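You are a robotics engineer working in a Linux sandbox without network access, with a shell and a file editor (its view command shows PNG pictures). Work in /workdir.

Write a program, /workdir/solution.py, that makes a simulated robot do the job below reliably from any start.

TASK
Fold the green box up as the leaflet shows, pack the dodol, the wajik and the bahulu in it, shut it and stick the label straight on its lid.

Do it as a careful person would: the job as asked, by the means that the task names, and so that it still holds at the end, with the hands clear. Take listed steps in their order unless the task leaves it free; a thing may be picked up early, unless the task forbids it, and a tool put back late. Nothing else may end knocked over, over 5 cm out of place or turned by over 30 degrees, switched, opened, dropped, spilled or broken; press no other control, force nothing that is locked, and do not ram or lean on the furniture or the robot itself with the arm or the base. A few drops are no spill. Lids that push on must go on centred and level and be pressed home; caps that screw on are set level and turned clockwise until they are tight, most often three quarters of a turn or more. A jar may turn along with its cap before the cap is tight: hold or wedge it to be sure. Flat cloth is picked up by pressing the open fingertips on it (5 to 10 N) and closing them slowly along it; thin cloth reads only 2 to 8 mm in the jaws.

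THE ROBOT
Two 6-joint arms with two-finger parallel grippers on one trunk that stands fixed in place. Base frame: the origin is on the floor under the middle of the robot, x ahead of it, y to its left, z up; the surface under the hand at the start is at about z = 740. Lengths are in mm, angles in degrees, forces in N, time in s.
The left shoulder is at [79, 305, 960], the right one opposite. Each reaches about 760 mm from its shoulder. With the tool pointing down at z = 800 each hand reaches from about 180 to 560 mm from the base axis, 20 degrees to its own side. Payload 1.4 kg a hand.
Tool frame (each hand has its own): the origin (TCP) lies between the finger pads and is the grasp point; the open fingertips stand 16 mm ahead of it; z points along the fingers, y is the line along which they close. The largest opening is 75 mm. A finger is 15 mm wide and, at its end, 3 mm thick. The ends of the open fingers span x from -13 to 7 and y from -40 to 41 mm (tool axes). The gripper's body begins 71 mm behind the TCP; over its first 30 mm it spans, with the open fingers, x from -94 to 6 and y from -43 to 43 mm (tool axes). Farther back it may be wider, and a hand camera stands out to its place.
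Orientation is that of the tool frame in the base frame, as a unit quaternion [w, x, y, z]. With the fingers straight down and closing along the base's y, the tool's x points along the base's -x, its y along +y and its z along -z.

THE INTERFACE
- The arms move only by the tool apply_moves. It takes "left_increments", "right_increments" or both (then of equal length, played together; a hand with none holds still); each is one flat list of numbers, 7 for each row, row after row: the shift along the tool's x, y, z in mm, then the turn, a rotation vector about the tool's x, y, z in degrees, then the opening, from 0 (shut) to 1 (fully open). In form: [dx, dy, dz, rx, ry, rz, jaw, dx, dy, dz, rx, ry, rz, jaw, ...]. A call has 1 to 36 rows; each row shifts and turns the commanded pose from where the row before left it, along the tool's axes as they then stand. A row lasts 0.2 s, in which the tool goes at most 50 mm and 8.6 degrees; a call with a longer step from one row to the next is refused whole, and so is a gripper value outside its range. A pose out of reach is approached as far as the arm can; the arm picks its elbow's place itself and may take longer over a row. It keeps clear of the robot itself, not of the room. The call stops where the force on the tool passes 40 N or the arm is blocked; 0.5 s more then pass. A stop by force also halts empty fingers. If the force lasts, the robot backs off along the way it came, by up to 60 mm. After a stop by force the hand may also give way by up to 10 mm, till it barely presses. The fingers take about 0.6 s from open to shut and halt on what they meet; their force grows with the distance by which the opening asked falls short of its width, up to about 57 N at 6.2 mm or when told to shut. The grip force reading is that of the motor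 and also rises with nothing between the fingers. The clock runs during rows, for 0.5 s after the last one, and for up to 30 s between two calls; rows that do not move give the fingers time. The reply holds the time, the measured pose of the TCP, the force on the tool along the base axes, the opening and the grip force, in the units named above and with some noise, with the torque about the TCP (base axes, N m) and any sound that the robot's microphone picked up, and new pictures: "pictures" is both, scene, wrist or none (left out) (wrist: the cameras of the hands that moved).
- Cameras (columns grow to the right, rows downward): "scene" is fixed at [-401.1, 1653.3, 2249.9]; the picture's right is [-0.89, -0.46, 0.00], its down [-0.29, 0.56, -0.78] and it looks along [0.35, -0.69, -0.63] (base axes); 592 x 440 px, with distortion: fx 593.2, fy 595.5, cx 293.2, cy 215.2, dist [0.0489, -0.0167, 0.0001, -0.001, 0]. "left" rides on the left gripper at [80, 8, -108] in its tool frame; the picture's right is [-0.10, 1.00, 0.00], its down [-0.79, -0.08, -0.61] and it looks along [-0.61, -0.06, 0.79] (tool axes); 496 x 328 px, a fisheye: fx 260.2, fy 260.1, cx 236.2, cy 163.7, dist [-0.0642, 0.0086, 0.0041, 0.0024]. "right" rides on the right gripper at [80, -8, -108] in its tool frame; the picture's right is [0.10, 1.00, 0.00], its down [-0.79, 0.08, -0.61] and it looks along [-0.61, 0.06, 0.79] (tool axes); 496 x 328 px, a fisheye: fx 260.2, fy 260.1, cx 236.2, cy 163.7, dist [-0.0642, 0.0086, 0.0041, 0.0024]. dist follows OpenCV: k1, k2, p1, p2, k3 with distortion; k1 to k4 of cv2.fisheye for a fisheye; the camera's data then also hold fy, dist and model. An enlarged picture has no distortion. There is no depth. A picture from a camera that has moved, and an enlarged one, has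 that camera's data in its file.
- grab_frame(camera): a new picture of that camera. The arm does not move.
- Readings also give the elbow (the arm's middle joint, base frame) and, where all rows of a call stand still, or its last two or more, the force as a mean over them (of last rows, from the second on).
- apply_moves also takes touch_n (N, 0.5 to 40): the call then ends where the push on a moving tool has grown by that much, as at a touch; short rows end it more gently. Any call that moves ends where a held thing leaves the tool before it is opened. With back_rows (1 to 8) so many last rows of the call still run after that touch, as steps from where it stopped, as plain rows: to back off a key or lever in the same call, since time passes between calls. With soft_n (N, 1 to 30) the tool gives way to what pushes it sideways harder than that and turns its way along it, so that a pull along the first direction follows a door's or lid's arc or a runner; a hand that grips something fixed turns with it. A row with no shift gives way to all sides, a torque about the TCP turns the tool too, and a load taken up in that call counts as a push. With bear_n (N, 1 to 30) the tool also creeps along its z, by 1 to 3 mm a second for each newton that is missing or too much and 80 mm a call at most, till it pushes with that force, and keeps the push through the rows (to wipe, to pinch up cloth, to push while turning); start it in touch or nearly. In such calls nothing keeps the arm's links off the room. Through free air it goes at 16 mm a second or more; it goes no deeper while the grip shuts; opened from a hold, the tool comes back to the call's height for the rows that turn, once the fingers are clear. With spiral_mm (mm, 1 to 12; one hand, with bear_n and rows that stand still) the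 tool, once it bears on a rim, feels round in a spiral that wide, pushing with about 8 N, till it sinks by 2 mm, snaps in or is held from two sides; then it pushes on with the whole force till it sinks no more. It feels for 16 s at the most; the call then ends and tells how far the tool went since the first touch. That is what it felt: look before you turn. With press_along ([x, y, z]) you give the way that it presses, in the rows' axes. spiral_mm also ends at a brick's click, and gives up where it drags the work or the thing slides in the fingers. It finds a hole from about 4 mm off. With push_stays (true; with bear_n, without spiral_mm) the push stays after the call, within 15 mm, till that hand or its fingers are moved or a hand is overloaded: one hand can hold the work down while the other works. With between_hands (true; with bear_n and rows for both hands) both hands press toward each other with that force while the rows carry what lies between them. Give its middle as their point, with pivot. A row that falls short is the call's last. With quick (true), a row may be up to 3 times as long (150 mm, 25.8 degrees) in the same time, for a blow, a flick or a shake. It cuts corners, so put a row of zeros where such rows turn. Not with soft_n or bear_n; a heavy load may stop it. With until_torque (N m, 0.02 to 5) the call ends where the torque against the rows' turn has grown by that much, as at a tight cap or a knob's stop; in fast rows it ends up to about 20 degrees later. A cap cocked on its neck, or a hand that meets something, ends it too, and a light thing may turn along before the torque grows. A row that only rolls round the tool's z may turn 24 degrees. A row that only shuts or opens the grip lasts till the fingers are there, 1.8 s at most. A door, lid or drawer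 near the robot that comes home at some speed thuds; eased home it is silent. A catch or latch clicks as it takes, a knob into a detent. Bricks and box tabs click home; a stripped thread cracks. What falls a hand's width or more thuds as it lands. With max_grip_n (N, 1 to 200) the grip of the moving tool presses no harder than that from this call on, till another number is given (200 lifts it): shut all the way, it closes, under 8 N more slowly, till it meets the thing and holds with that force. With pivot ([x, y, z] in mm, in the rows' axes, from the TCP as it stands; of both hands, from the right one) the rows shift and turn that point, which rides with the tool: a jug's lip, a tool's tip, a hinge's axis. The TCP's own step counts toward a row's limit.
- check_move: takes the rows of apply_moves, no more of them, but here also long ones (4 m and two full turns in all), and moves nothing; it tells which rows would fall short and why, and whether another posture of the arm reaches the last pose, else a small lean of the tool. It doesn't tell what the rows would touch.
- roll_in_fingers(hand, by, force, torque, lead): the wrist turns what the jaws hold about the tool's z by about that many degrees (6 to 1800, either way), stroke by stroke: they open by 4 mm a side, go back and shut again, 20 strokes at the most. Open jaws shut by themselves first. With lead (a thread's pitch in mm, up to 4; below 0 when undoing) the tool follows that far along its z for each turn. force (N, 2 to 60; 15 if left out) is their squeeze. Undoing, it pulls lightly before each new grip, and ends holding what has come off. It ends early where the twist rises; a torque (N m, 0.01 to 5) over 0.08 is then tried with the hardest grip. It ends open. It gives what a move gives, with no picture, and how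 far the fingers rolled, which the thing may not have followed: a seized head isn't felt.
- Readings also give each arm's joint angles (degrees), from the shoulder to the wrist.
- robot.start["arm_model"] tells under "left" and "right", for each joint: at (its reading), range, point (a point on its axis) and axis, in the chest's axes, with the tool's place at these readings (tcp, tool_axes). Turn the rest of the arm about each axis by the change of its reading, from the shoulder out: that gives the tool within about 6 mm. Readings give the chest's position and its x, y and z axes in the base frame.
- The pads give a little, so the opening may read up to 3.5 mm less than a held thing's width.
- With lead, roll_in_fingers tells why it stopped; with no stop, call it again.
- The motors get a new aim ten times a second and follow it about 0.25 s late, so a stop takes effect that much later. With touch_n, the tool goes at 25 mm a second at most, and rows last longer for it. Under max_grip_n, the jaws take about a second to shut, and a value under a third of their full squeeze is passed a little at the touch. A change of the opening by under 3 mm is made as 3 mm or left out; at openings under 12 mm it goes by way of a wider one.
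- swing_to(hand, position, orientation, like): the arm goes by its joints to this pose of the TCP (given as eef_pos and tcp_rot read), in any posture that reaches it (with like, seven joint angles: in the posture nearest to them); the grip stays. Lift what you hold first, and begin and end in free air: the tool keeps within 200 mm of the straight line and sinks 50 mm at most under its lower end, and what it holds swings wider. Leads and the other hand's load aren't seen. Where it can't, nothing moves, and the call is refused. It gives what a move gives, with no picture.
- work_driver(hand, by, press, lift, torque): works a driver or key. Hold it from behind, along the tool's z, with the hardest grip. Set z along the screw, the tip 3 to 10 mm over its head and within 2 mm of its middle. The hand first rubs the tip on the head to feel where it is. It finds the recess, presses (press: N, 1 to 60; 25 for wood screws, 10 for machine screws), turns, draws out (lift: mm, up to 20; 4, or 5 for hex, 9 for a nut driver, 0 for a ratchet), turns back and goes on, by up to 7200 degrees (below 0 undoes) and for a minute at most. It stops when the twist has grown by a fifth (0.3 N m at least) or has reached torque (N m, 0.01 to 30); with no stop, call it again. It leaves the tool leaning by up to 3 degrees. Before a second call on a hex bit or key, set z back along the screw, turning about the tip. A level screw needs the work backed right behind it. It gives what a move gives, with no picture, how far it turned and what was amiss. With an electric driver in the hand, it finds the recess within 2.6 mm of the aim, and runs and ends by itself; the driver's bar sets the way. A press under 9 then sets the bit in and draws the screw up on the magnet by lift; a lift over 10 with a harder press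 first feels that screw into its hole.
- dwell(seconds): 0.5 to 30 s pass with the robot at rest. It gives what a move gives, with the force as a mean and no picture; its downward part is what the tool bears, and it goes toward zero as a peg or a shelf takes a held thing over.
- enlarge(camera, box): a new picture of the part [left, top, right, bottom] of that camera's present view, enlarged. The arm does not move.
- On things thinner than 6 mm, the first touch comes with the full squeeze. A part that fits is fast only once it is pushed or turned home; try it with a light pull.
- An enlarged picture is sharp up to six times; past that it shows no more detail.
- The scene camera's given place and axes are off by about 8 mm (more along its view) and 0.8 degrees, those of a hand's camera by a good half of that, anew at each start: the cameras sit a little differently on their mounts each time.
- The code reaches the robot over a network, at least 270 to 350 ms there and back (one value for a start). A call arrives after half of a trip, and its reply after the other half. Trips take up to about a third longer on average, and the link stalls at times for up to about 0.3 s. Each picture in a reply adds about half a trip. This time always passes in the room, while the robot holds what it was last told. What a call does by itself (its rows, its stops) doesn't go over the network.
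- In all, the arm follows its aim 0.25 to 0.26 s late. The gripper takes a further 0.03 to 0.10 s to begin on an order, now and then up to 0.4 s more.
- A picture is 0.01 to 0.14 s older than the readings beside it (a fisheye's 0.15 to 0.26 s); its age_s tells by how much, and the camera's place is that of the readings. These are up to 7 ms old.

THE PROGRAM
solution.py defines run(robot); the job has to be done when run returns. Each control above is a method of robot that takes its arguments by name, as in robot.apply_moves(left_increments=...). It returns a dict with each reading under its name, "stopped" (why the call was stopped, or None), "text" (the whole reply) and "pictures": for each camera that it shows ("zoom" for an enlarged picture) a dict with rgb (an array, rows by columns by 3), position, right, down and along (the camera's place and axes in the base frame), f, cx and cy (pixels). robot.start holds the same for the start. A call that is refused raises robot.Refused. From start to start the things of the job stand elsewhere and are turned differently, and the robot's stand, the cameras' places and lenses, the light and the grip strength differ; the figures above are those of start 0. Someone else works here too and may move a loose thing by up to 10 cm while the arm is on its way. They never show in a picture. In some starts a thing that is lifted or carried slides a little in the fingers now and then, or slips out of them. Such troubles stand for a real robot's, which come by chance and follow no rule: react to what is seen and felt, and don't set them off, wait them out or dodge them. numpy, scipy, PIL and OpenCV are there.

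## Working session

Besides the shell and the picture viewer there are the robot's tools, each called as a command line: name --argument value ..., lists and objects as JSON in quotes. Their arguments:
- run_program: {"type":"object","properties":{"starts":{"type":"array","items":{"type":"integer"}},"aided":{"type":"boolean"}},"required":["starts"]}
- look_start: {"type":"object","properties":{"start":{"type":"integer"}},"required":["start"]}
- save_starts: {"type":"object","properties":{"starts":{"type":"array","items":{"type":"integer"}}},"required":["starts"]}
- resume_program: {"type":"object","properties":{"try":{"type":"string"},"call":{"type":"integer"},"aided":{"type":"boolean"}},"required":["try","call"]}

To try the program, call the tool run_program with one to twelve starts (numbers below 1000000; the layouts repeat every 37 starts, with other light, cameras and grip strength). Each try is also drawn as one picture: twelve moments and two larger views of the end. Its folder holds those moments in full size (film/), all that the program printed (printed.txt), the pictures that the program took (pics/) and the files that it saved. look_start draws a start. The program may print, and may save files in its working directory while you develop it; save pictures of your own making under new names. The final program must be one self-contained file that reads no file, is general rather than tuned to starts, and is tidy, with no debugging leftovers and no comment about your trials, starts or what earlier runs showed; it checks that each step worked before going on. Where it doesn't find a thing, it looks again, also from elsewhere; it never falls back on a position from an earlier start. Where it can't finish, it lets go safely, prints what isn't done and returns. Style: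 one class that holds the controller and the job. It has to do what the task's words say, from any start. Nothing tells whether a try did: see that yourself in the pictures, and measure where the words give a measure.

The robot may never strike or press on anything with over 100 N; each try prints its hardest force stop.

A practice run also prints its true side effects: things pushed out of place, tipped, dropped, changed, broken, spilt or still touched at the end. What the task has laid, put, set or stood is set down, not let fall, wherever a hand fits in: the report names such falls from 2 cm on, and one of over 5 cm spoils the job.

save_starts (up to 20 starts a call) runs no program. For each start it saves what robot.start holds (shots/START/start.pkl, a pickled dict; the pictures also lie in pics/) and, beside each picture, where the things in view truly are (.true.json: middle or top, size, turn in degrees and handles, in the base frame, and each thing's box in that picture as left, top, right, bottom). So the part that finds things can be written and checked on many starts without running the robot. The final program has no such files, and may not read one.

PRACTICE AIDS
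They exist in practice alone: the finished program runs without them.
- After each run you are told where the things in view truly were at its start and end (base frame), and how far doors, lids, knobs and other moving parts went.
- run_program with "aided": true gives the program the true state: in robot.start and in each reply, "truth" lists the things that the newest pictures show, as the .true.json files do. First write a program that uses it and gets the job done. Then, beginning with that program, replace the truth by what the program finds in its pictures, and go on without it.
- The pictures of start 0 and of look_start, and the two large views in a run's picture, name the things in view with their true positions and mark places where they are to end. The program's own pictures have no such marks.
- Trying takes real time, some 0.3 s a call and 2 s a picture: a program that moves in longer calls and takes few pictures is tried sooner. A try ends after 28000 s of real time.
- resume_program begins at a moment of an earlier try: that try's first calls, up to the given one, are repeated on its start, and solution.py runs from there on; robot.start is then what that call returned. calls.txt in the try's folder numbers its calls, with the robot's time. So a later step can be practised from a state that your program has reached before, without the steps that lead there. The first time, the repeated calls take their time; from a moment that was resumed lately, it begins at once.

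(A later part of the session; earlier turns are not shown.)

```bash
cd /workdir && cat src/40_fold.py
```

```text
    # ---------------------------------------------------------------- folding

    @staticmethod
    def set_by(rest, angle, seconds=0):
        """Where a crease rests after it has been held at an angle."""
        slack = YIELD * np.exp(-seconds / CREEP)
        return min(rest, SET_SHARE * (angle + slack)) if angle < -slack else max(rest, SET_SHARE * (angle - slack))

    def moment(self, name, angle, rest=None):
        """The moment (N mm) that holds a crease at an angle."""
        return CREASE * self.panels[name].length * (angle - self.set_by(self.angles[name] if rest is None else rest, angle))

    def flap_angle(self, name):
        return self.angles[name] + (self.angles[name.replace("inner", "top")] if "inner" in name else 0)

    @staticmethod
    def flap_at(name, angle):
        """The crease angles that turn a flap. An inner wall turns about two creases."""
        return {name: angle / 2, name.replace("inner", "top"): angle / 2} if "inner" in name else {name: angle}

    def ears(self, name):
        return [child for child, panel in self.panels.items() if panel.parent == name and "ear" in child]

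    def kin(self, name):
        """The panels that fingers may touch when they take a flap."""
        return [name, self.panels[name].parent, *self.ears(name)]

    def lever_step(self, name, top):
        """One finger presses on a flat flap's crease, the other takes its edge, and the hand tips it up."""
        panel, (length, spots) = self.panels[name], FLAPS[name]
        spot, flip, lean = choices(spots, (1, -1), (0, 8, -8))
        crease, x = panel.hinge + panel.axis * spot[:, None] + Z * HALF_CARD, panel.axis * flip[:, None]
        turns = aimed(-Z * cos(lean[:, None]) + x * sin(lean[:, None]), x)
        outward = np.sign(turns[:, :, 1] @ panel.way)
        rest = max(self.flap_angle(name), 0)
        depth = length * sin(rest)

        def on(angle, along, up=0, jaw=None, share=1.0, **more):
            heel = along * (np.exp(1j * np.radians(angle)) if along > 0 else 1)
            span = length * np.exp(1j * np.radians(angle)) - heel
            jaw = jaw or np.sqrt(abs(span) ** 2 - depth ** 2)
            tilt = np.degrees(np.angle(span) - np.arcsin(depth / abs(span))) - 3
            at = np.c_[-6.3 * np.sign(lean), -outward * jaw / 2, 0 * lean]
            goal = placed(spin(panel.axis, tilt) @ turns, crease + panel.way * heel.real + Z * (heel.imag + up), at)
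            return to(goal, jaw=jaw, at=at * (1, share, 1), angles={name: angle}, **more)

        start, share = length * cos(rest) + 6.5 - OPEN, self.random.uniform(0.5, 0.75)
        lift = [on(rest + top * t, min(start + 2.5, -3) * (1 - t)) for t in np.linspace(0, 1, 7)[1:]]
        step = self.step(
            "lever " + name, self.lever, abs(lean) / 1.5, self.kin(name),
            above=[on(rest, start, 50, OPEN)], near=[on(rest, start, 9, OPEN)],
            press=[on(rest, start, 0, OPEN, 0.2, force=-3 * Z, rows=2), to(rows=2),
                   on(rest, start, 0, OPEN, share, force=-LEVER_PRESS * Z, rows=2), on(rest, start + 2.5, share=share, rows=4)],
            lift=lift, leave=[on(rest + top, -6, 0, OPEN, force=0 * Z, rows=2), on(rest + top / 2, -8, 8, OPEN), on(rest + 8, start, 60, OPEN)])
        step.phases["lift"] = [dict(way, jaw=0) for way in [dict(step.phases["press"][-1], rows=2), *lift]]
        step.seconds = 14 * (top < 40)
        step.after, step.disturbs = {name: self.set_by(rest, rest + top, step.seconds)}, self.ears(name)
        return step

    def lever(self, job):
        self.begin(job)
        self.play(job, "near")
        self.settle(job.hand)
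        self.play(job, "press", max_grip_n=200)
        self.play(job, "lift", max_grip_n=self.random.uniform(9, 12.5))
        if job.step.seconds:
            self.wait(job.step.seconds)
        self.play(job, "leave", max_grip_n=200)

    def pinch_ways(self, name, spots, leans, angle=90.0, depth=30.0):
        """Waypoints that close a hand on a raised flap and stand it at an angle; the grip on it; the costs."""
        panel, rest = self.panels[name], self.flap_angle(name)
        length = FLAPS[name][0]
        spot, flip, lean = choices(spots, (1, -1), leans)
        x = panel.axis * flip[:, None]
        turns = aimed(-panel.way * cos(lean[:, None]) + x * sin(lean[:, None]), x)
        outward = -np.sign(turns[:, 2, 1])
        frame = self.folded(self.flap_at(name, angle))[name]

        def at_edge(a, deep, jaw, clear=0, **more):
            edge = carry(self.folded(self.flap_at(name, a))[name], panel.hinge + panel.way * length + panel.axis * spot[:, None])
            at = np.c_[-6.3 * np.sign(lean), outward * (jaw / 2 - clear), 0 * lean]
            return to(placed(frame[:3, :3] @ turns, edge - frame[:3, :3] @ panel.way * deep, at), jaw=jaw,
                      angles=self.flap_at(name, a), **more)

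        def tip_up(rest, before):
            deep = min(depth, length * sin(rest) + 1)
            span = lambda a: deep / np.tan(np.radians(a + 90 - angle))
            wide = min(span(rest) + 24, OPEN)
            ways = [at_edge(rest, before, wide, 7, force=0 * Z), at_edge(rest, deep, wide, 7)]
            ways += [at_edge(a, deep, min(span(a) + 4, wide - 6), -1.5, force=-PINCH_PRESS * Z, rows=2)
                     for a in np.linspace(rest, angle, 2 + int((angle - rest) / 11))[:-1]]
            ways.append(at_edge(angle, deep, 0, rows=3))
            return ways + tip_up(self.set_by(rest, angle), 12) if deep < depth - 4 and before < 0 else ways

        if rest < angle - 22:
            ways = tip_up(rest, -22)
        else:
            slant = depth * np.tan(np.radians(min(rest - angle, 55)))
            ways = [at_edge(rest, deep, 36 + abs(slant), 18 + max(slant, 0)) for deep in (-22, depth)]
            ways.append(at_edge(angle, depth, 0, rows=3))
        return ways, inv(frame) @ ways[-1]["goal"], abs(lean) / 5 + abs(angle - 90) / 8

    def pinch(self, job):
        self.play(job, "pinch", max_grip_n=200)
        if self.width(job.hand) > 7:
            raise Snag("the flap is not in the fingers")
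        planned = self.arms[job.hand].goal
        off = self.where(job.hand)[:3, 3] - planned[:3, 3]
        job.place, job.slip = shift(off * (1, 1, 0)) @ job.place, shift(planned[2, :3] * off[2])

    def letting_go(self, name, grip, angles):
        frame = self.folded(angles)[name]
        along = frame[:3, :3] @ self.panels[name].way
        return [to(frame @ grip, jaw=0, angles=angles, force=0 * Z), to(jaw=34, rows=2), to(shift(along * 55) @ frame @ grip)]

    def fold_step(self, name, peak, seconds, angle):
        """A hand pinches a raised flap and bends it over, against the table."""
        ways, grip, costs = self.pinch_ways(name, FLAPS[name][1], (0, 15, -15, 30, -30, 42, -42), angle)
        rest = self.set_by(self.flap_angle(name), peak - 15 * ("inner" in name), seconds)

        def at(a):
            angles = self.flap_at(name, a)
            frame = self.folded(angles)[name]
            moment = self.moment(name, angles[name]) * (a > rest)
            hinge = carry(inv(grip), self.panels[name].hinge + self.panels[name].axis * (grip[:, :3, 3] @ self.panels[name].axis)[:, None, None])
            lever = (inv(frame @ grip)[:, :3, :3] @ self.panels[name].way) * -moment / PINCH_PRESS
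            return to(frame @ grip, jaw=0, angles=angles, force=-PINCH_PRESS * Z, at=hinge[:, 0] + lever)

        loose = max(min(angle, rest + 35), rest)
        step = self.step(
            f"fold {name} {peak}", self.fold, costs, self.kin(name), above=ways[:1], pinch=ways[1:],
            over=[at(a) for a in np.linspace(angle, peak, 2 + int((peak - angle) / 14))[1:]],
            back=[at(a) for a in np.linspace(peak, loose, 2 + int((peak - loose) / 20))[1:]],
            leave=self.letting_go(name, grip, self.flap_at(name, loose)))
        step.seconds, step.after = seconds, self.flap_at(name, rest)
        step.disturbs = self.ears(name)
        return step

    def fold(self, job):
        self.begin(job)
        self.pinch(job)
        self.play(job, "over")
        if job.step.seconds:
            self.wait(job.step.seconds)
        self.play(job, "back")
        self.play(job, "leave")

    def handles(self):
        """Grips on the standing flaps, by which the box can be slid."""
        steps = []
        for name, (_, spots) in FLAPS.items():
            parent = self.folded()[self.panels[name].line[-2 - ("inner" in name)]]
            if self.flap_angle(name) > 30 and parent[2, 2] > cos(12):
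                for angle in (90, 70) if self.flap_angle(name) < 70 else (90,):
                    ways, grip, costs = self.pinch_ways(name, spots, (0, 17, -17, 32, -32), angle)
                    steps.append(self.step("slide by " + name, self.slide, costs, self.kin(name), above=ways[:1], pinch=ways[1:],
                                           leave=self.letting_go(name, grip, self.flap_at(name, angle))))
                    steps[-1].after = self.flap_at(name, self.set_by(self.flap_angle(name), angle, 8))
        return steps

    def against(self, name, angles, turns, points):
        """Poses in which shut fingers lie against the outer face of a panel, and how far they had to give way."""
        panel, frame = self.panels[name], self.folded(angles)[name]
        goals = pose(turns, carry(frame, points))
        balls, radii = carry(inv(frame) @ goals, self.fingers[:, :3]), self.fingers[:, 3]
        inside = (balls[..., :2] @ panel.normals.T < panel.limits + radii[:, None]).all(-1)
        depth = np.where(inside, balls[..., 2] + radii, 0).max(-1)
        goals = shift(-frame[:3, 2] * depth[:, None]) @ goals
        goals[:, 2, 3] = np.maximum(goals[:, 2, 3], 8)
        return goals, depth

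    def push_step(self, name, peak, seconds):
        """Shut fingers push a standing flap over, while the other hand holds the box."""
        panel, rest = self.panels[name], self.angles[name]
        if "ear" in name:
            radius, spots = 38, (86 * np.sign(panel.outline[0, 1]) * panel.axis[1],)
        else:
            radius, spots = FLAPS[name][0] - 16, FLAPS[name][1]
        turns, tilts = uprights((14, 28, 40))
        k, spot, follow = choices(range(len(turns)), spots, (0, 0.45) if "ear" in name else (0,))
        axis = self.folded()[name][:3, :3] @ panel.axis
        points = (panel.hinge + panel.way * radius + panel.axis * spot[:, None]) * (1, 1, 0)
        after = self.set_by(rest, peak, seconds)
        depths = []

        def at(a, clear=0, up=0, share=None):
            goals, depth = self.against(name, {name: a}, spin(axis, follow * (a - peak)) @ turns[k], points)
            normal = self.folded({name: a})[name][:3, 2]
            depths.append(depth)
            force = self.moment(name, a) if share is None else self.moment(name, peak) * share
            return to(shift(Z * up - unit(normal * (1, 1, 0.01)) * clear) @ goals, jaw=0, angles={name: a}, force=normal * force / radius)

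        start, angles = [at(rest, 14, 65), at(rest, 14)], np.linspace(rest, peak, 10)
        over = [at(a) for a in angles]
        step = self.step(
            "push " + name, self.push, tilts[k] / 5 + np.max(depths, 0) / 3, (name,), True, above=start[:1],
            first=start[1:] + over[:6], second=over[6:8], third=over[8:],
            leave=[at(after + (peak - after) * t, share=t) for t in (0.66, 0.33, 0)] + [at(after - 4, 8, share=0), at(after - 4, 8, 65, 0)])
        step.holds, step.after = dict(first=0, second=0, third=seconds), {name: after}
        return step

    def push(self, job):
        self.begin(job)
        self.bend(job)

    def linked(self, name, grip, angles, rests, press=0.0):
        """A waypoint for a hand that holds a panel and bends the parallel creases that lead to it."""
        frames, axis = self.folded(angles), self.panels[name].axis
        rests.update({k: self.set_by(rest, angles[k]) for k, rest in rests.items()})
        hinges = np.array([carry(frames[k], self.panels[k].hinge) for k in rests])
        moments = np.array([self.moment(k, angles[k], rest) for k, rest in rests.items()])
        levers, goal = np.cross(axis, hinges[-1] - hinges), frames[name] @ grip
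        force = np.linalg.solve(levers.T @ levers + 150 * np.eye(3), levers.T @ (moments - moments[-1]) - 150 * press * Z)
        point = hinges[-1] + np.cross(force, axis) * moments[-1] / max(force @ force, 4) + axis * (goal[:, :3, 3] @ axis)[:, None]
        return to(goal, jaw=0, angles=angles, force=force, at=carry(inv(goal), point[:, None])[:, 0])

    def tuck_step(self, title, slope, routes):
        """A hand takes the tuck and by it bends the back wall and the lid.

        A route is a time to hold and its stops: the angles of back wall and lid, and how steeply the tuck stands.
        """
        rests = {name: self.angles[name] for name in ("back", "lid", "tuck")}
        here = np.array([rests["back"], rests["lid"], slope])

        def angles(back, lid, slope):
            return {"back": back, "lid": lid, "tuck": slope - back - lid}

        def through(seconds, *stops):
            nonlocal here
            stops = np.array([here, *stops])
            here = stops[-1]
            ways = [self.linked("tuck", grip, angles(*stop), rests) for a, b in zip(stops, stops[1:])
                    for stop in np.linspace(a, b, 2 + int(norm(b - a) / 26))[1:]]
            rests.update({name: self.set_by(rest, angles(*here)[name], seconds) for name, rest in rests.items()})
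            return ways

        ways, grip, costs = self.pinch_ways("tuck", (0, 28, -28, 52, -52), (0, 14, -14, 28, -28), angles(*here)["tuck"], 34)
        phases = {name: through(*route) for name, route in routes.items()}
        after = {name: rests[name] for name in ("back", "lid")}
        leave = through(0, (*after.values(), np.clip(sum(rests.values()), slope - 10, slope + 20)))
        step = self.step(title, self.bend_by_pinch, costs + abs(slope - 90) / 8, ("tuck",), True, above=ways[:1], pinch=ways[1:],
                         **phases, leave=leave + self.letting_go("tuck", grip, angles(*here)))
        step.after, step.disturbs = after, ["tuck", *self.ears("back")]
        step.holds = {name: route[0] for name, route in routes.items()}
        return step

    def lid_step(self, slope):
        """Pushes the tuck along the table, so that back wall and lid buckle up and the lid is bent backward."""
        routes = dict(lift=(4, (62, 6, slope + 15)), down=(0, (12, -12, slope), (26, -40, slope))) if self.angles["lid"] > -20 else {}
        return self.tuck_step("lid back", slope, dict(routes, first=(0, (58, -87, slope)), second=(12, (86, -119, slope))))

    def back_step(self, slope, high):
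        """Bends the back wall over the floor, with the lid for a strut."""
        return self.tuck_step("back wall", slope, dict(first=(0, (100, -58, (slope + high) / 2)), second=(0, (126, -62, high)),
                                                       third=(WALL_TIME, (149, -70, high))))

    def bend_by_pinch(self, job):
        self.begin(job)
        self.pinch(job)
        self.bend(job)

    def raise_step(self, side, slope):
        """A hand pinches an inner wall and stands its outer wall up."""
        name, outer = side + " inner", side + " outer"
        ways, grip, costs = self.pinch_ways(name, (0, 22, -22), (0, 15, -15, 30, -30))
        fold = self.flap_angle(name)

        def at(a, top):
            return {outer: a, **self.flap_at(name, top - a)}

        rests = {k: self.angles[k] for k in (outer, name)}
        over = [self.linked(name, grip, at(92 * t, 90 + (slope - 90) * t), rests, 7) for t in np.linspace(0, 1, 8)[1:]]
        rest = self.set_by(0, 92, 4)
        step = self.step(
            "raise " + side, self.bend_by_pinch, costs + (120 - slope) / 3, (name,), True, above=ways[:1], pinch=ways[1:],
            first=over[:3], second=over[3:5], third=over[5:], leave=self.letting_go(name, grip, at(rest + 4, min(rest + fold, slope))))
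        step.holds, step.after = dict(first=0, second=0, third=4), {outer: rest}
        return step

    def roll_step(self, side, deep):
        """One finger rolls the inner wall in, the other backs the outer wall, and both squeeze the tabs home."""
        name, outer = side + " inner", side + " outer"
        panel, fold, start = self.panels[name], self.flap_angle(name), self.angles[outer]
        spot, flip, lean, tilt = choices((0, 12, -12, 24, -24), (1, -1), (0, 12, -12, 24, -24), (25, 15))
        x = panel.axis * flip[:, None]
        turns = aimed(-Z * cos(lean[:, None]) + x * sin(lean[:, None]), x)
        inward = -np.sign(turns[:, :, 1] @ panel.way)

        def at(a, bent, radius, jaw, share, force, clear=0, up=0, **more):
            angles = {outer: a, **self.flap_at(name, bent)}
            frame = self.folded(angles)[name]
            point = carry(frame, (panel.hinge + panel.way * radius + panel.axis * spot[:, None]) * (1, 1, 0))
            tip = np.c_[-6.3 * np.sign(lean), inward * (jaw / 2 + 2.7 * (a + bent < 170)), 0 * lean]
            goal = placed(spin(panel.axis, -tilt * share) @ turns, point + panel.way * clear + Z * up, tip)
            return to(goal, jaw=jaw, angles=angles, at=tip, force=frame[:3, 2] * force * (1 if jaw > 50 else Z), **more)

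        step = self.step(
            "roll " + side, self.roll, abs(lean) / 4 + abs(spot) / 7 + (25 - tilt) / 3, (name, outer, side + " top", f"{side} front ear", f"{side} back ear"), True,
            above=[at(start, fold, 38, 66, 1, 0, 14, 45)],
            over=[at(start, fold, 38, 66, 1, 0, 14), at((start + 80) / 2, fold + 8, 38, 66, 1, 1.5), at(80, max(fold + 16, 60), 38, 66, 1, 2.5),
                  at(85, max(fold + 20, 80), 38, 66, 1, 4), at(88, 100, 38, 66, 1, 5)],
            down=[at(90, 104, 38, 46, 1, 5, rows=3), at(90, 120, 38, 43, 0.6, 5, rows=2), at(90, 136, 40, 37, 0.3, 5, rows=2),
                  at(90, 152, 40, 28, 0, 5, rows=2), at(90, 166, (40 + deep) / 2, 20, 0, 4, rows=2), at(90, 174, deep, 14, 0, 2, rows=2)],
            squeeze=[at(90, 180, deep, 10, 0, 0), to(jaw=0, force=-4 * Z, rows=4)],
            leave=[to(jaw=30, force=0 * Z, rows=2), at(90, 180, deep, 30, 0, 0, -10, 75)])
        step.after = {outer: 90, **self.flap_at(name, 180)}
        return step

    def roll(self, job):
        self.begin(job)
        for phase in ("over", "down", "squeeze", "leave"):
            self.play(job, phase, max_grip_n=200)
        self.end(job)

    def flap_steps(self, name, enough, peak=0, seconds=0):
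        """The steps, each with its rank, that bring a flap nearer to standing."""
        angle = self.flap_angle(name)
        if angle > enough:
            return []
        if angle < 13:
            return [(rank, self.lever_step, name, top) for rank, top in ((2, 48), (4, 38), (12, 28))]
        steps = [(0, self.fold_step, name, peak, seconds, tilt) for tilt in (90, 72)]
        if angle < 38:
            steps += [(rank, self.fold_step, name, top, 0, tilt) for rank, top in ((3, 110), (3.5, 92)) for tilt in (90, 72)]
        else:
            steps.append((1, self.push_step, name, peak, seconds))
        return steps

    def folding_steps(self):
        """The steps that can come next, each with its rank. There are none once the tray stands."""
        a, steps = self.angles, []

        def inners(enough):
            return [step for h in HANDS if a[h + " outer"] < 20 for step in self.flap_steps(h + " inner", enough, 115, 0)]

        if a["back"] < 13:
            steps = inners(35) + self.flap_steps("front", 79, 150, WALL_TIME) + self.flap_steps("tuck", 76, 152, FLAP_TIME)
            steps += [step for h in HANDS for step in self.flap_steps(h + " wing", 82, 152, FLAP_TIME)]
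        if all(a[h + " outer"] < 20 for h in HANDS):
            if not steps and a["lid"] > -45:
                steps = [(0, self.lid_step, slope) for slope in (90, 104, 78)]
            if not steps and a["back"] < 79:
                steps = [(0, self.back_step, *slopes) for slopes in ((84, 116), (100, 112), (70, 100), (84, 100))]
            steps = steps or self.flap_steps("front", 79, 150, WALL_TIME)
        steps = steps or [(0, self.push_step, name, 143, 10) for name in a
                                        if "ear" in name and a[name] < 73 and a[name.split()[0] + " outer"] < 20]
        for side in HANDS if not steps else ():
            if a[side + " outer"] < 40:
                steps += [(0, self.raise_step, side, slope) for slope in (120, 100)]
            elif self.flap_angle(side + " inner") < 170:
                steps += [(0, self.roll_step, side, 48), (1, self.roll_step, side, 36)]
        return [(rank, make(*args)) for rank, make, *args in steps]

    def advance(self, steps):
        """Does the best of some steps that can be done. Where there is no good one, it moves the box."""
        ranked = sorted(((rank + 3 * self.failures.get(step.title, 0), step) for rank, step in steps), key=lambda s: s[0])

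        def first(steps):
            return next(filter(None, (self.arrange(step, self.box) for step in steps)), None)

        job = (first(step for rank, step in ranked if rank < 10) or self.shift_for([step for rank, step in steps if rank < 10])
               or first(step for rank, step in ranked if rank >= 10))
        if not job:
            raise Snag("no step can be done with the box where it is")
        before = dict(self.angles)
        try:
            job.step.run(job)
        except Snag as snag:
            self.recover(snag)
        self.inspect(job.hand, job.step.after, job.step.disturbs)
        if hasattr(job, "way"):
            self.failures = {}
        elif all(abs(self.angles[name] - before[name]) < 3 for name in job.step.after):
            self.failures[job.step.title] = self.failures.get(job.step.title, 0) + 1
```

View /workdir/start0/pics/000_scene.png

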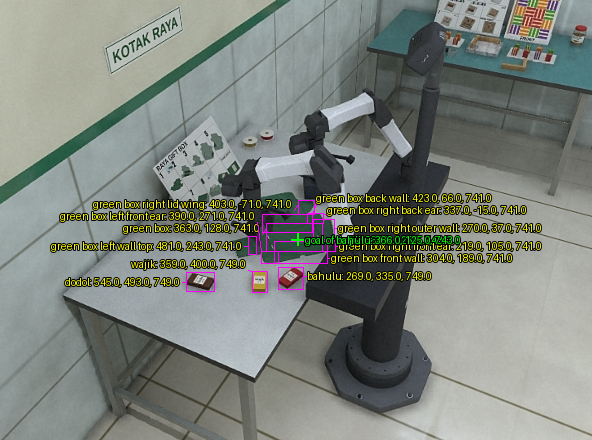

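```bash
cd /workdir && python3 - <<'E'
import json,glob
for n in range(27):
    T={}
    for f in glob.glob(f'shots/{n}/pics/*.true.json'):
        d=json.load(open(f))
        d=d if isinstance(d,list) else d.get('things',d)
        for t in d: T[t['name']]=t
    g=lambda k:('%4.0f %4.0f %4.0f'%(*T[k]['centre'][:2],T[k]['yaw'])) if k in T else '      --      '
    print(n,'box',g('green box'),'| d',g('dodol'),'| w',g('wajik'),'| b',g('bahulu'),'| lab',g('label'))
E
cat sim/go.py ck.sh sh.sh sm.sh mk.sh; cat sim/sim.py
```

```text
0 box  363  128 -136 | d  545  493  -83 | w  359  400 -155 | b  269  335  -15 | lab  366 -204  -61
1 box  222  133  -87 | d  528  363  -94 | w  393  349   90 | b  381  437  -22 | lab  340 -264  -61
2 box  368 -205  -57 | d  448  173   96 | w  352  300 -130 | b  301  168  129 | lab  506 -430 -124
3 box  425  -61   50 | d  594  240 -135 | w  632  362  104 | b  391  324  154 | lab  432 -320 -127
4 box  366  -59 -118 | d  441  276  -58 | w  244  259  -40 | b  591   73   77 | lab  532 -352  -72
5 box  461   50  141 | d  574  288  101 | w  310  352   12 | b  222  249 -156 | lab  351 -298  -94
6 box  251  -17 -112 | d  228  349   73 | w  493  248  -53 | b  380  325 -139 | lab  304 -338  -89
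7 box  438  -87   -5 | d  251  119 -156 | w  406  273 -165 | b  267  279   99 | lab  509 -365  -96
8 box  349  -46 -103 | d  472  275  -50 | w  443  404    6 | b  268  157  124 | lab  525 -305 -103
9 box  311   24  -86 | d  483  202  -97 | w  446  346  127 | b  280  440  -47 | lab  361 -349  -69
10 box  325   72 -140 | d  526  366   51 | w  304  327   10 | b  213  289 -162 | lab  324 -292 -114
11 box  369  140 -171 | d  607  324   45 | w  220  339 -152 | b  440  397  -84 | lab  254 -271  -84
12 box  389   88   53 | d  639  388 -169 | w  425  375   19 | b  635  276  -15 | lab  564 -211  -70
13 box  419   20  156 | d  578  381  107 | w  562  247  161 | b  400  222   97 | lab  435 -444  -57
14 box  283  -23 -118 | d  352  327  154 | w  370  463 -123 | b  229  311   44 | lab  302 -341 -126
15 box  514   98  135 | d  667  267   68 | w  398  494  -56 | b  487  371  -44 | lab  536 -284  -66
16 box  541   69  121 | d  671  373   31 | w  449  377  -13 | b  334  316  -56 | lab  558 -236 -126
17 box  524   63   72 | d  525  402   42 | w  394  534  -65 | b  310  282   92 | lab  388 -309  -50
18 box  440  -18  -63 | d  582  296   52 | w  715  310   29 | b  460  468   62 | lab  489 -323  -64
19 box  343  121 -106 | d  522  490   60 | w  497  344  119 | b  410  464 -160 | lab  550 -291  -87
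20 box  367   59  -65 | d  460  486  169 | w  400  334   74 | b  369  443   -8 | lab  430 -319 -115
21 box  324  -73  -74 | d  523  227 -177 | w  301  406 -122 | b  433  231  -87 | lab  482 -347  -82
22 box  305  -53  -88 | d  567  133  -11 | w  459  240  154 | b  288  271  -12 | lab  579 -324 -128
23 box  368   42  -87 | d  667  267  -64 | w  527  359   30 | b  396  377  108 | lab  500 -179 -126
24 box  444  -63   10 | d  234  240   16 | w  267  352  -16 | b  419  328  -37 | lab  439 -282 -104
25 box  420    9 -116 | d  591  127 -112 | w  548  281    5 | b  399  272  -46 | lab  441 -482  -86
26 box  441   28  -94 | d  734  312   -8 | w  539  430 -178 | b  416  382   69 | lab  627 -279  -67
"""go.py start [checkpoint [state place [steps]]]: runs solution.py on my stand-in, in sim/out/run_startN (TAG=x: run_startN_x)"""
import sys, os, time
os.environ['OPENBLAS_NUM_THREADS'] = '1'; sys.path.insert(0, '/workdir/sim'); import sim, pickle, traceback
from sim import *
n = int(sys.argv[1]); src = open('/workdir/solution.py').read(); base = f'/workdir/sim/out/run_start{n}'
d = base + ('_' + os.environ['TAG'] if 'TAG' in os.environ else ''); os.makedirs(d, exist_ok=True); os.chdir(d); open('prog.py', 'w').write(src); sys.path.insert(0, d)
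t = time.time(); import prog
pre = dict(inner=33, top=20); pre2 = dict(pre, wing=88, tuck=86); pre3 = dict(pre2, front=84); pre4 = dict(pre3, back=84, lid=-60); pre5 = dict(pre4, front=84); pre6 = dict(pre5, front_ear=80, back_ear=80)
pre7 = dict(pre6, outer=90, top=90, inner=90, front=88, back=88, front_ear=90, back_ear=90)
if len(sys.argv) > 2:
    k = int(sys.argv[2]); f = f'ck{k}.pkl'; state, r, calls = pickle.load(open(f if k and os.path.exists(f) else base + '/' + f, 'rb')); p = prog.Dev(r); p.__dict__.update({a: b for a, b in state.items() if a not in ('robot', 'panels', 'edges', 'hand', 'fingers', 'radii', 'rim')}); p.robot.n = calls
    if len(sys.argv) > 3:
        for name, v in eval(sys.argv[3]).items():
            name = name.replace('_', ' ')
            for m in [name] if name in p.angles else ['left ' + name, 'right ' + name]: p.angles[m] = v; i = r.cn.index(m); r.d.qpos[r.ca[i]] = np.radians(v); r.rest[i] = v; p.unsure[m] = 3.
        for h in HANDS: p.park(h)
        P = planar(*eval(sys.argv[4]), 740.05); a = r.m.jnt_qposadr[r.m.body('floor').jntadr[0]]; r.d.qpos[a:a + 3] = P[:3, 3] / 1e3; r.d.qpos[a + 3:a + 7] = Rotation.from_matrix(P[:3, :3]).as_quat()[[3, 0, 1, 2]]
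        r.d.qvel[:] = 0; mj.mj_forward(r.m, r.d); r.idle(1); p.box_places.append(np.array(eval(sys.argv[4]), float)); p.touched = True; p.adjust(); p.wait(.5); p.inspect('left', {})
        if len(sys.argv) > 5: prog.STEPS = int(sys.argv[5])
else: r = sim.Robot(n)
r.film = True; r.log = prog.OUT
try: prog.experiment(p, k or .1) if len(sys.argv) > 2 else prog.run(r)
except Exception: prog.say(traceback.format_exc())
finally: pickle.dump(r.frames, open('frames.pkl', 'wb')); print(n, 'robot', round(r.d.time), 's; real', round(time.time() - t), 's; calls', r.calls)
#!/bin/bash
# fresh ck0 for some starts
cd /workdir; cp solution.py /tmp/keep.py; echo "STEPS = 1
def experiment(p, first=0): start_up(p); checkpoint(p, 0)" >> solution.py
for n in "$@"; do python3 sim/go.py $n & [ $(jobs -r | wc -l) -ge 2 ] && wait -n; done; wait; cp /tmp/keep.py solution.py
#!/bin/bash
# detailed log without the flaps that don't matter: sh.sh run "keep1|keep2"
sed -E "s/ ($2)=/ @\1=/g; s/ [a-z]+=[-0-9.]+( |$)/ /g; s/ [a-z]+=[-0-9.]+( |$)/ /g; s/ [a-z]+=[-0-9.]+( |$)/ /g; s/@//g; s/ +/ /g" $1/out.txt | cut -c1-${3:-230}
#!/bin/bash
# sm.sh file: one line per step
python3 - "$@" <<'PY'
import sys,re
for f in sys.argv[1:]:
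    print('#',f); cur=''
    for l in open(f):
        l=l.rstrip()
        if l.startswith('==='):
            print(cur[:260]); m=re.match(r'=== (.*) by (\w)\w+ t=(\d+)\S* cost (\S+) along (\[.*?\]) box (\[.*?\])(.*)',l); cur=f"{m[3]} {m[1]} {m[2]} {re.sub(r'[.]\d','',' '.join((m[6]+m[7]).split()))}"; n=None
        elif re.match(r'\[\d+\] (near|pinch|first|over)',l) and n is None: n=re.match(r'\[(\d+)',l)[1]; cur+=f' c{n}'
        elif 'look' in l and '~' in l and 'NEW' in l: cur+=' | '+' '.join(re.findall(r'\w+=\S+\)',l))
        elif 'NONE' in l: cur+=' NONE'
        elif any(k in l for k in ('SNAG','SIM ','STOPPED','SOUND','Error','DONE')): cur+=' !'+' '.join(l.split()).replace('SIM ','')[:70]
    print(cur[:400])
PY
#!/bin/bash
# mk.sh [experiment]: builds solution.py
cd /workdir
if [ -z "$1" ]; then cat src/*.py > solution.py; else cat src/[0-8]*.py ex/dev.py ex/$1.py > solution.py; fi
python3 -m pyflakes solution.py 2>/dev/null; python3 -c "import ast;ast.parse(open('solution.py').read())"
"""My own rough stand-in for the robot, for catching logic errors. Units inside MuJoCo: m."""
import glob, json, pickle, os, sys, time
import mujoco as mj
exec(''.join(open(f).read() for f in sorted(glob.glob('/workdir/src/[0-2]*.py'))))
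from scipy.spatial import ConvexHull
def S(v): return ' '.join('%.6g' % x for x in np.ravel(v))
def PQ(M): q = Rotation.from_matrix(M[:3, :3]).as_quat(); return f'pos="{S(M[:3, 3] / 1e3)}" quat="{S(q[[3, 0, 1, 2]])}"'
def cube(lo, hi): return np.array([(x, y, z) for x in (lo[0], hi[0]) for y in (lo[1], hi[1]) for z in (lo[2], hi[2])], float)
def prism(o, z0, z1): return np.array([(*p, z) for p in o for z in (z0, z1)], float)
TN = lambda n: 'green box ' + {'front': 'front wall', 'back': 'back wall', 'tuck': 'tuck flap'}.get(n, n.replace('inner', 'inner wall').replace('outer', 'outer wall').replace('top', 'wall top').replace('wing', 'lid wing'))
exec(open('/workdir/sim/par.py').read())
class Refused(Exception): pass
class Robot:
    Refused = Refused
    def __init__(s, start):
        n = start % 37; s.rng = R = np.random.default_rng(start)
        s.st0 = st = pickle.load(open(f'/workdir/shots/{n}/start.pkl', 'rb')); s.P = P = Packer(SimpleNamespace(start=st))
        T = {t['name']: t for f in glob.glob(f'/workdir/shots/{n}/pics/*.true.json') for t in json.load(open(f))['things']}
        s.meshes, s.polys, s.warned = [], [], {}
        def geom(body, name, V, rgb, mu=.5, mass=None, ct=(1, 1), extra=''):
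            V = np.array(V, float); H = ConvexHull(V); k = len(s.meshes); s.meshes.append(f'<mesh name="m{k}" vertex="{S(V[H.vertices] / 1e3)}"/>')
            if rgb is not None:
                for eq in np.unique(H.equations.round(4), axis=0):
                    F = V[abs(V @ eq[:3] + eq[3]) < .06]; c = F.mean(0); u = unit(F[0] - c); F = F[np.argsort(np.arctan2((F - c) @ np.cross(eq[:3], u), (F - c) @ u))]
                    s.polys.append((body, F, eq[:3], np.array(rgb, float)))
            lo, hi = V.min(0), V.max(0); isbox = abs(H.volume - np.prod(hi - lo)) < 1e-3 * H.volume
            shape = f'type="box" pos="{S((lo + hi) / 2e3)}" size="{S((hi - lo) / 2e3)}"' if isbox else f'type="mesh" mesh="m{k}"'
            return f'<geom name="{name}#{k}" {shape} friction="{mu} .005 .0001" mass="{mass if mass is not None else H.volume * 1e-9 * CARD_DENSITY}" contype="{ct[0]}" conaffinity="{ct[1]}" {extra}/>'
        X_ = '<geom name="table#" type="plane" pos="0 0 .74" size="2 2 .1" friction=".55 .005 .0001" contype="1" conaffinity="7"/>'
        s.polys.append(('world', cube((120, -900, 740), (1000, 900, 740))[[0, 2, 6, 4]], Z, np.array((165, 165, 170.))))
        X_ += geom('world', 'plate', cube(PLATE[0], PLATE[1]), (45, 45, 50), ct=(1, 7))
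        lab = T.get('label', dict(centre=[400, -380, 815], yaw=-90)); s.label0 = L = planar(*lab['centre'][:2], lab['yaw'], 815)
        s.feeder = F = L @ shift(FEEDER_OFF)
        for V, rgb in FEEDER: X_ += geom('world', 'feeder', carry(F, V), rgb, ct=(1, 7))
        s.leaflet = LF = planar(*LEAFLETS.get(n, (720, 0, 0)))
        for V, rgb in LEAFLET: X_ += geom('world', 'leaflet', carry(LF, V), rgb, ct=(1, 7))
        s.err, act, eq = {}, '', ''
        for h in HANDS:
            a = P.arms[h]; s.err[h] = e = R.normal(0, 1, 24) * np.r_[[2.2] * 6, .5, .5, .5, 10, 10, 3, .3, .3, .3, 3, 2.5, 5, [0] * 6] + ARM_MEAN
            X_ += f'<body {PQ(P.base(a, e))}>'
            for i in range(6):
                X_ += f'<body name="{h}{i}" gravcomp="1"><inertial pos="{S(a.points[min(i + 1, 5)] / 1e3)}" mass="{(.3, .6, .6, .3, .2, .5)[i]}" diaginertia=".002 .002 .002"/><joint name="{h}{i}" pos="{S(a.points[i] / 1e3)}" axis="{S(a.axes[i])}" damping="{(6, 6, 5, .7, .7, .6)[i]}" armature="{(.03, .03, .03, .005, .005, .005)[i]}" frictionloss="{DEAD_BAND[i] / SOFTNESS[i] * R.uniform(.8, 1.25)}" solimpfriction=".99 .999 .001"/>'
                act += f'<position name="{h}{i}" joint="{h}{i}" kp="{np.degrees(1 / (SOFTNESS[i] * R.uniform(.96, 1.04) + GIVE[i]))}"/>'
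            X_ += f'<body name="{h}" {PQ(a.tool)} gravcomp="1">'; D = (38, 38, 42); c = (2, 1 + 4)
            X_ += geom(h, h + ' palm', cube((-94, -43, -108), (6, 43, -86)), D, mass=.1, ct=c) + geom(h, h + ' motor', prism([(-44 + 28.5 * cos(k), 28.5 * sin(k)) for k in range(0, 360, 45)], -211, -108), D, mass=.1, ct=c)
            X_ += geom(h, h + ' camera', cube((74, 8 * SIDE[h] - 11, -147), (97, 8 * SIDE[h] + 11, -125)), None, mass=.02, ct=c) + geom(h, h + ' stalk', cube((-20, -4, -146), (80, 4, -138)), None, mass=.02, ct=c)
            for sg in (1, -1):
                b = f'{h}f{sg}'; m = np.array((1, sg, 1))
                X_ += f'<body name="{b}" gravcomp="1"><joint name="{b}" type="slide" axis="0 {sg} 0" range="-.001 .0375" damping="60" armature=".5"/>'
                lv = lambda z, x, t: [(u, v, z) for u in (x, 6.3) for v in (.3, t)]
                X_ += geom(b, h + ' finger', np.array(lv(0, -7, 2.7) + lv(-28, -28, 7)) * m, D, MU_FINGER, .02, c, 'priority="1" solimp=".99 .999 .0005"') + geom(b, h + ' finger', np.array(lv(-28, -28, 7) + lv(-74, -62, 24.5)) * m, D, MU_FINGER, .02, c, 'priority="1" solimp=".99 .999 .0005"')
                X_ += geom(b, h + ' pad', np.array([(u, v, z) for z, x in ((-.5, -6.5), (-PAD, -6.5 - .7 * PAD)) for u in (x, 6) for v in (0, 1)]) * m, None, MU_PAD, .005, c, 'priority="2" condim="4" solimp=".99 .999 .0005"') + '</body>'
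            X_ += '</body>' * 8; eq += f'<joint joint1="{h}f1" joint2="{h}f-1" solref=".004 1" solimp=".99 .999 .001"/>'
            act += f'<position name="{h}jaw" joint="{h}f1" kp="36000" forcerange="-80 80"/>'
        G = (38, 98, 62)
        def panel(name):
            p = P.panels[name]; o = p.outline; x = f'<body name="{name}">' if p.parent else f'<body name="floor" {PQ(planar(*T["green box"]["centre"][:2], T["green box"]["yaw"]))}><freejoint/>'
            if p.parent:
                x += f'<joint name="{name}" pos="{S(p.hinge / 1e3)}" axis="{S(p.axis)}" range="{LIMITS[0]} {LIMITS[1]}" damping=".002" armature="2e-5" stiffness=".1" solreflimit=".004 1"/>'
            if name == 'front': parts = [cube((-97, -117.3, 0), (-11, -54.1, 3)), cube((11, -117.3, 0), (97, -54.1, 3)), cube((-11, -107, 0), (11, -54.1, 3))]
            elif name == 'floor': parts = [cube((-98.3, -54.1, 0), (98.3, 54.1, 3))]
            elif 'inner' in name: parts = [prism(np.clip(o, -INNER_END, INNER_END), 0, 3)]
            else: parts = [prism(o, 0, 3)]
            x += ''.join(geom(name, name, V, G, MU_CARD, ct=(4, 7)) for V in parts)
            if name == 'floor':
                for sx in (1, -1):
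                    for sy in (1, -1): s.polys.append((name, np.c_[np.array(SLOT[:4]) * (sx, sy), [3.05] * 4], Z, np.array((110, 112, 115.))))
            if 'inner' in name:
                for sy in (1, -1): s.polys += [(name, np.array([(x_ * p.way[0], y * sy, z) for x_, y in ((INNER_END, 18.5), (232, 18.5), (232, 38.5), (INNER_END, 38.5))]), Z * np.sign(z - 1), np.array(G, float)) for z in (0, 3)]
            return x + ''.join(panel(k) for k, v in P.panels.items() if v.parent == name) + '</body>'
        X_ += panel('floor')
        for i, (k, rgb, m) in enumerate((('dodol', (70, 42, 28), .08), ('wajik', (205, 165, 60), .07), ('bahulu', (150, 35, 45), .02))):
            t = T.get(k, dict(centre=[300 + 110 * i, 480], yaw=40 * i))
            X_ += f'<body name="{k}" {PQ(planar(*t["centre"][:2], t["yaw"], 749.1))}><freejoint/>' + geom(k, k, cube((-23, -42.5, -9), (23, 42.5, 9)), rgb, .6, m, (4, 7)) + '</body>'
            s.polys.append((k, cube((-17, -19, 9.1), (17, 19, 9.1))[[0, 2, 6, 4]], Z, np.array((215, 212, 200.))))
        X_ += f'<body name="label" {PQ(L)}><freejoint/><inertial pos="0 0 0" mass=".002" diaginertia="1e-5 1e-5 1e-5"/>' + geom('label', 'label', cube((-30, -40, 0.1), (30, 40, .7)), (225, 220, 205), .8, .002, (4, 3)) + '</body>'
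        eq += '<weld name="feed" body1="label" solref=".02 1"/><weld name="stick" body1="lid" body2="label" active="false"/>'
        for h in HANDS: eq += f'<connect name="{h} tab" body1="{h} inner" body2="floor" anchor="0 0 0" active="false" solref=".005 1"/>'
        s.m = m = mj.MjModel.from_xml_string(f'<mujoco><compiler angle="degree" autolimits="true"/><option timestep=".002" integrator="implicitfast" cone="elliptic" impratio="{IMPRATIO}" noslip_iterations="4"><flag multiccd="enable"/></option><default><geom solref=".005 1" solimp=".95 .99 .001"/></default><asset>{"".join(s.meshes)}</asset><worldbody>{X_}</worldbody><equality>{eq}</equality><actuator>{act}</actuator></mujoco>')
        s.d = d = mj.MjData(m); s.ja = {h: np.array([m.joint(f'{h}{i}').qposadr[0] for i in range(6)]) for h in HANDS}
        s.cn = list(P.panels)[1:]; s.cj = np.array([m.joint(k).id for k in s.cn]); s.ca = m.jnt_qposadr[s.cj]
        s.clen = np.array([P.panels[k].length for k in s.cn]) * R.uniform(.8, 1.25); s.rest = np.zeros(len(s.cn)); s.peak = np.zeros(len(s.cn))
        s.cmd, s.aim, s.jaw, s.grip, s.jawnow, s.hist, s.sounds, s.frames = {}, {}, dict.fromkeys(HANDS, 1.), dict.fromkeys(HANDS, 57.), dict.fromkeys(HANDS, 1.), [], [], []
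        for h in HANDS:
            s.cmd[h] = P.read_pose(h) @ shift(0, 0, -TIP); s.aim[h] = q = P.joints(h); d.qpos[s.ja[h]] = np.radians(q - P.arms[h].at + s.offset(h, q))
            for sg in (1, -1): d.joint(f'{h}f{sg}').qpos = .0375
        s.rays = {}; s.gname = [m.geom(i).name.split('#')[0] for i in range(m.ngeom)]; s.pinch = {}; s.cpu = time.process_time(); s.calls = 0; s.hooks = []
        s.idle(.5); s.start = dict(s.reply(HANDS), arm_model=st['arm_model']); s.start['pictures']['scene'] = st['pictures']['scene']
    def __getstate__(s): return {k: v for k, v in s.__dict__.items() if k not in ('P', 'rays', 'frames')}
    def __setstate__(s, v): s.__dict__.update(v); s.P = Packer(SimpleNamespace(start=s.st0)); s.rays = {}; s.frames = []; s.cpu = time.process_time()
    def offset(s, h, q): return s.err[h][:6] + s.err[h][18:] * s.P.torques(s.P.arms[h], q)
    def q(s, h): q = np.degrees(s.d.qpos[s.ja[h]]) + s.P.arms[h].at; i = s.m.actuator(h + '0').id; return q - s.offset(h, q - s.err[h][:6]) + GIVE * s.d.actuator_force[i:i + 6]
    def B(s, name): b = s.d.body(name); return pose(b.xmat.reshape(3, 3), b.xpos * 1e3)
    def warn(s, k, v=0):
        if v >= s.warned.get(k, -1) * 1.5 + .5 or k not in s.warned: s.warned[k] = v; print(f'   SIM t={s.d.time:.1f} call {s.calls}: {k} {v:.1f}', file=s.log if hasattr(s, 'log') else sys.stdout)
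    def force(s, h):
        F = np.zeros(3); f = np.zeros(6)
        for i, c in enumerate(s.d.contact):
            a, b = (s.gname[g] for g in c.geom); pa, pb = (x.split()[0] == h and x.split()[-1] in ('finger', 'pad', 'palm', 'motor', 'camera', 'stalk') for x in (a, b))
            if pa == pb: continue
            mj.mj_contactForce(s.m, s.d, i, f); F += c.frame.reshape(3, 3).T @ f[:3] * (1 if pb else -1); own, oth = (b, a) if pb else (a, b)
            if f[0] > .2 and (own.split()[-1] not in ('finger', 'pad') or oth in ('plate', 'feeder', 'leaflet')): s.warn(f'{own} touches {oth}', f[0])
        return F
    def felt(s, h):
        i = s.m.actuator(h + '0').id; M, pts, ax = s.P.chain(s.P.arms[h], s.q(h)); J = np.c_[np.cross(ax, M[:3, 3] - pts) / 1e3, ax]
        return -np.linalg.solve(J, s.d.actuator_force[i:i + 6] - s.m.dof_damping[s.ja[h]] * s.d.qvel[s.ja[h]])[:3]
    def tick(s):
        m, d = s.m, s.d; s.hist = (s.hist + [dict(s.aim)])[-9:]
        for h in HANDS:
            q = s.hist[0][h]; i = m.actuator(h + '0').id; d.ctrl[i:i + 6] = np.radians(q - s.P.arms[h].at + s.offset(h, q))
            s.jawnow[h] += np.clip(s.jaw[h] - s.jawnow[h], -1, 1).clip(*np.array((-1, 1)) * .02 / (.6 if s.grip[h] > 50 else 1)); w = d.joint(h + 'f1').qpos[0]
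            d.ctrl[i + 6] = max(s.jawnow[h] * .0375 - (.0032 if s.jawnow[h] < .005 else 0), w - 2 * s.grip[h] / 36000 - .0001); s.jawnow[h] = max(s.jawnow[h], w / .0375 - .1) if w > .0035 else s.jawnow[h]
        crease(s, np.degrees(d.qpos[s.ca]), .02); extras(s)
        mj.mj_step(m, d, 10)
    def idle(s, t):
        for _ in range(int(t / .02 + .5)): s.tick()
    def lag(s): t = time.process_time() - s.cpu; s.calls += 1; s.idle(.16 + min(t, 2)); [f(s) for f in s.hooks]
    def apply_moves(s, left_increments=None, right_increments=None, max_grip_n=None, pictures=None, touch_n=None, quick=False):
        rows = {h: np.reshape(r, (-1, 7)) for h, r in zip(HANDS, (left_increments, right_increments)) if r is not None}; s.lag(); stopped = None; more = {}
        for h, r in rows.items():
            if len(r) > 36 or norm(r[:, :3]).max() > 50 * (1 + 2 * quick) or norm(r[:, 3:6]).max() > 8.6 * (1 + 2 * quick) or r[:, 6].min() < 0 or r[:, 6].max() > 1: raise Refused('bad rows')
            if max_grip_n: s.grip[h] = min(max_grip_n, 57)
        F0 = {h: s.felt(h) for h in rows}
        for i in range(len(r)):
            a0, a1 = dict(s.aim), {}
            for h, r in rows.items():
                s.cmd[h] = s.cmd[h] @ motion(r[i, [3, 4, 5, 0, 1, 2]]); a1[h], spare = s.P.solve(s.P.arms[h], s.cmd[h] @ shift(0, 0, TIP)); s.jaw[h] = r[i, 6]
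                if spare < -3: s.warn(h + ' out of reach', -spare)
            for h in rows:
                c = s.P.balls(h, a1[h], s.jaw[h] * 75); o = OTHER[h]; c2 = s.P.balls(o, a1.get(o, s.aim[o]), s.jaw[o] * 75); rad = r2 = s.P.radii
                g = (box_distance(c, *PLATE) - rad).min(), (norm(c[:, None] - c2) - rad[:, None] - r2).min()
                if g[0] < 20: s.warn(h + ' near plate', 20 - g[0])
                if g[1] < 22: s.warn('arms near', 22 - g[1])
            n = 10 if not touch_n else max(10, int(max(norm(r[i, :3]) for r in rows.values()) * 2))
            for k in range(n):
                for h in rows: s.aim[h] = a0[h] + (a1[h] - a0[h]) * (k + 1) / n
                s.tick()
            T = {h: s.force(h) for h in rows}; F = {h: s.felt(h) for h in rows}
            for h in rows:
                if norm(F[h]) > 33: s.warn(f'{h} row {i} felt {F[h].round()} true {T[h].round()}') if norm(F[h] - T[h]) > 12 or norm(F[h]) > 40 else 0
            if any(norm(F[h]) > 40 or (touch_n and norm(F[h] - F0[h]) > touch_n) for h in rows):
                stopped = 'force'
                for h in rows: s.aim[h] = s.q(h); s.cmd[h] = s.P.chain(s.P.arms[h], s.aim[h])[0] @ shift(0, 0, -TIP)
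                break
        s.idle(.66); return s.reply(list(rows) if pictures in ('wrist', 'both') else (), stopped)
    def dwell(s, seconds): s.lag(); s.idle(seconds); return s.reply(())
    def grab_frame(s, camera): s.lag(); r = s.reply([camera]); s.idle(.3); s.cpu = time.process_time(); return r
    def reply(s, cams, stopped=None):
        r = {'stopped': stopped, 't': round(s.d.time, 1), 'chest position': [0, 0, 960.], 'pictures': {}, 'text': ''}
        for h in HANDS:
            M = s.P.chain(s.P.arms[h], s.q(h))[0]; q = Rotation.from_matrix(M[:3, :3]).as_quat(); w = s.d.joint(h + 'f1').qpos[0] * 2e3
            r.update({h + '_eef_pos': carry(M, (0, 0, -TIP)).round(1).tolist(), h + '_tcp_rot': q[[3, 0, 1, 2]].round(3).tolist(), h + '_wrist_force': (s.felt(h) + s.rng.normal(0, .3, 3)).round(1).tolist(), h + '_grip_width': round(max(w, 0), 1), h + '_gripper_force': abs(s.d.actuator(h + 'jaw').force[0]) / 2})
            if h in cams:
                c = dict(s.st0['pictures'][h]); E = M @ s.P.arms[h].mount; c.update(position=E[:3, 3], right=E[:3, 0], down=E[:3, 1], along=E[:3, 2])
                c['rgb'] = s.render(s.B(h) @ s.P.arms[h].mount @ motion(s.err[h][12:18]), c, h); r['pictures'][h] = c
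        if s.sounds: r['sound'] = ', '.join(s.sounds); s.sounds = []
        r['truth'] = [dict(name=TN(k), now=v) for k, v in zip(s.cn, np.degrees(s.d.qpos[s.ca]))]
        for k in ('floor', 'dodol', 'wajik', 'bahulu', 'label'):
            M = s.B(k); r['truth'].append(dict(name='green box' if k == 'floor' else k, centre=(M[:3, 3] + Z * 1.5 * (k == 'floor')).tolist(), yaw=heading(M), tilt=round(np.degrees(np.arccos(min(1, M[2, 2]))))))
        if getattr(s, 'film', False): s.frames.append((s.calls, s.d.qpos.copy()))
        s.cpu = time.process_time(); return r
    def render(s, E, cam, key, size=(496, 328), over=2):
        w, h = size[0] * over, size[1] * over
        if key not in s.rays:
            uv = (np.stack(np.meshgrid(np.arange(w), np.arange(h)), -1) + .5) / over - .5; p = (uv - (cam['cx'], cam['cy'])) / (cam['f'], cam.get('fy', cam['f'])); r = norm(p) + 1e-9
            if cam.get('model') == 'fisheye':
                t = np.linspace(0, 1.6, 400); k = cam['dist']; t = np.interp(r, t * (1 + t**2 * (k[0] + t**2 * (k[1] + t**2 * (k[2] + t**2 * k[3])))), t)
            else: t = np.arctan(r)
            s.rays[key] = np.dstack([p * (np.sin(t) / r)[..., None], np.cos(t)]).astype(np.float32)
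        rays = s.rays[key]; img = np.full((h, w, 3), 90, np.uint8); zb = np.full((h, w), 1e9, np.float32); Ei = inv(E); Ms = {}
        for body, F, n, rgb in s.polys:
            if body not in Ms: Ms[body] = s.B(body)
            M = Ei @ Ms[body]; V = F @ M[:3, :3].T + M[:3, 3]; nc = M[:3, :3] @ n; dd = nc @ V[0]
            if dd >= 0 or V[:, 2].max() < 5: continue
            V2 = np.roll(V, -1, 0); x0, y0, x1, y1 = 0, 0, w, h
            if V[:, 2].min() > 5:
                px = (project(cam, V + (V2 - V) * np.linspace(0, 1, 7)[:, None, None]).reshape(-1, 2) + .5) * over
                (x0, y0), (x1, y1) = np.clip(px.min(0) - 4, 0, (w, h)).astype(int), np.clip(px.max(0) + 5, 0, (w, h)).astype(int)
                if x1 <= x0 or y1 <= y0: continue
            N = np.cross(V, V2); N *= np.sign(N @ V.mean(0))[:, None]; D = rays[y0:y1, x0:x1] @ np.c_[nc, N.T].astype(np.float32)
            t = np.float32(dd) / np.minimum(D[..., 0], -1e-6); ok = t < zb[y0:y1, x0:x1]
            for k in range(1, D.shape[2]): ok &= D[..., k] >= 0
            nw = Ms[body][:3, :3] @ n; zb[y0:y1, x0:x1][ok] = t[ok]; img[y0:y1, x0:x1][ok] = np.clip(rgb * (.62 + .3 * max(0, nw @ unit((.3, .2, .9))) + .12 * abs(nw @ unit((-.6, .7, .2)))), 0, 255)
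        img = cv2.resize(img, size, interpolation=cv2.INTER_AREA).astype(np.float32)
        return np.clip(cv2.GaussianBlur(img, (0, 0), .6) + s.rng.normal(0, 2, img.shape), 0, 255).astype(np.uint8)
    def snap(s, frm=(-120, 420, 330), size=(420, 320), f=480):
        c = s.B('floor')[:3, 3] + (0, 0, 60); al = unit(-np.array(frm, float)); rt = unit(np.cross(al, Z))
        return s.render(pose(np.c_[rt, np.cross(al, rt), al], c + frm), dict(f=f, cx=size[0] / 2, cy=size[1] / 2), ('s', size, f), size, 1)
```

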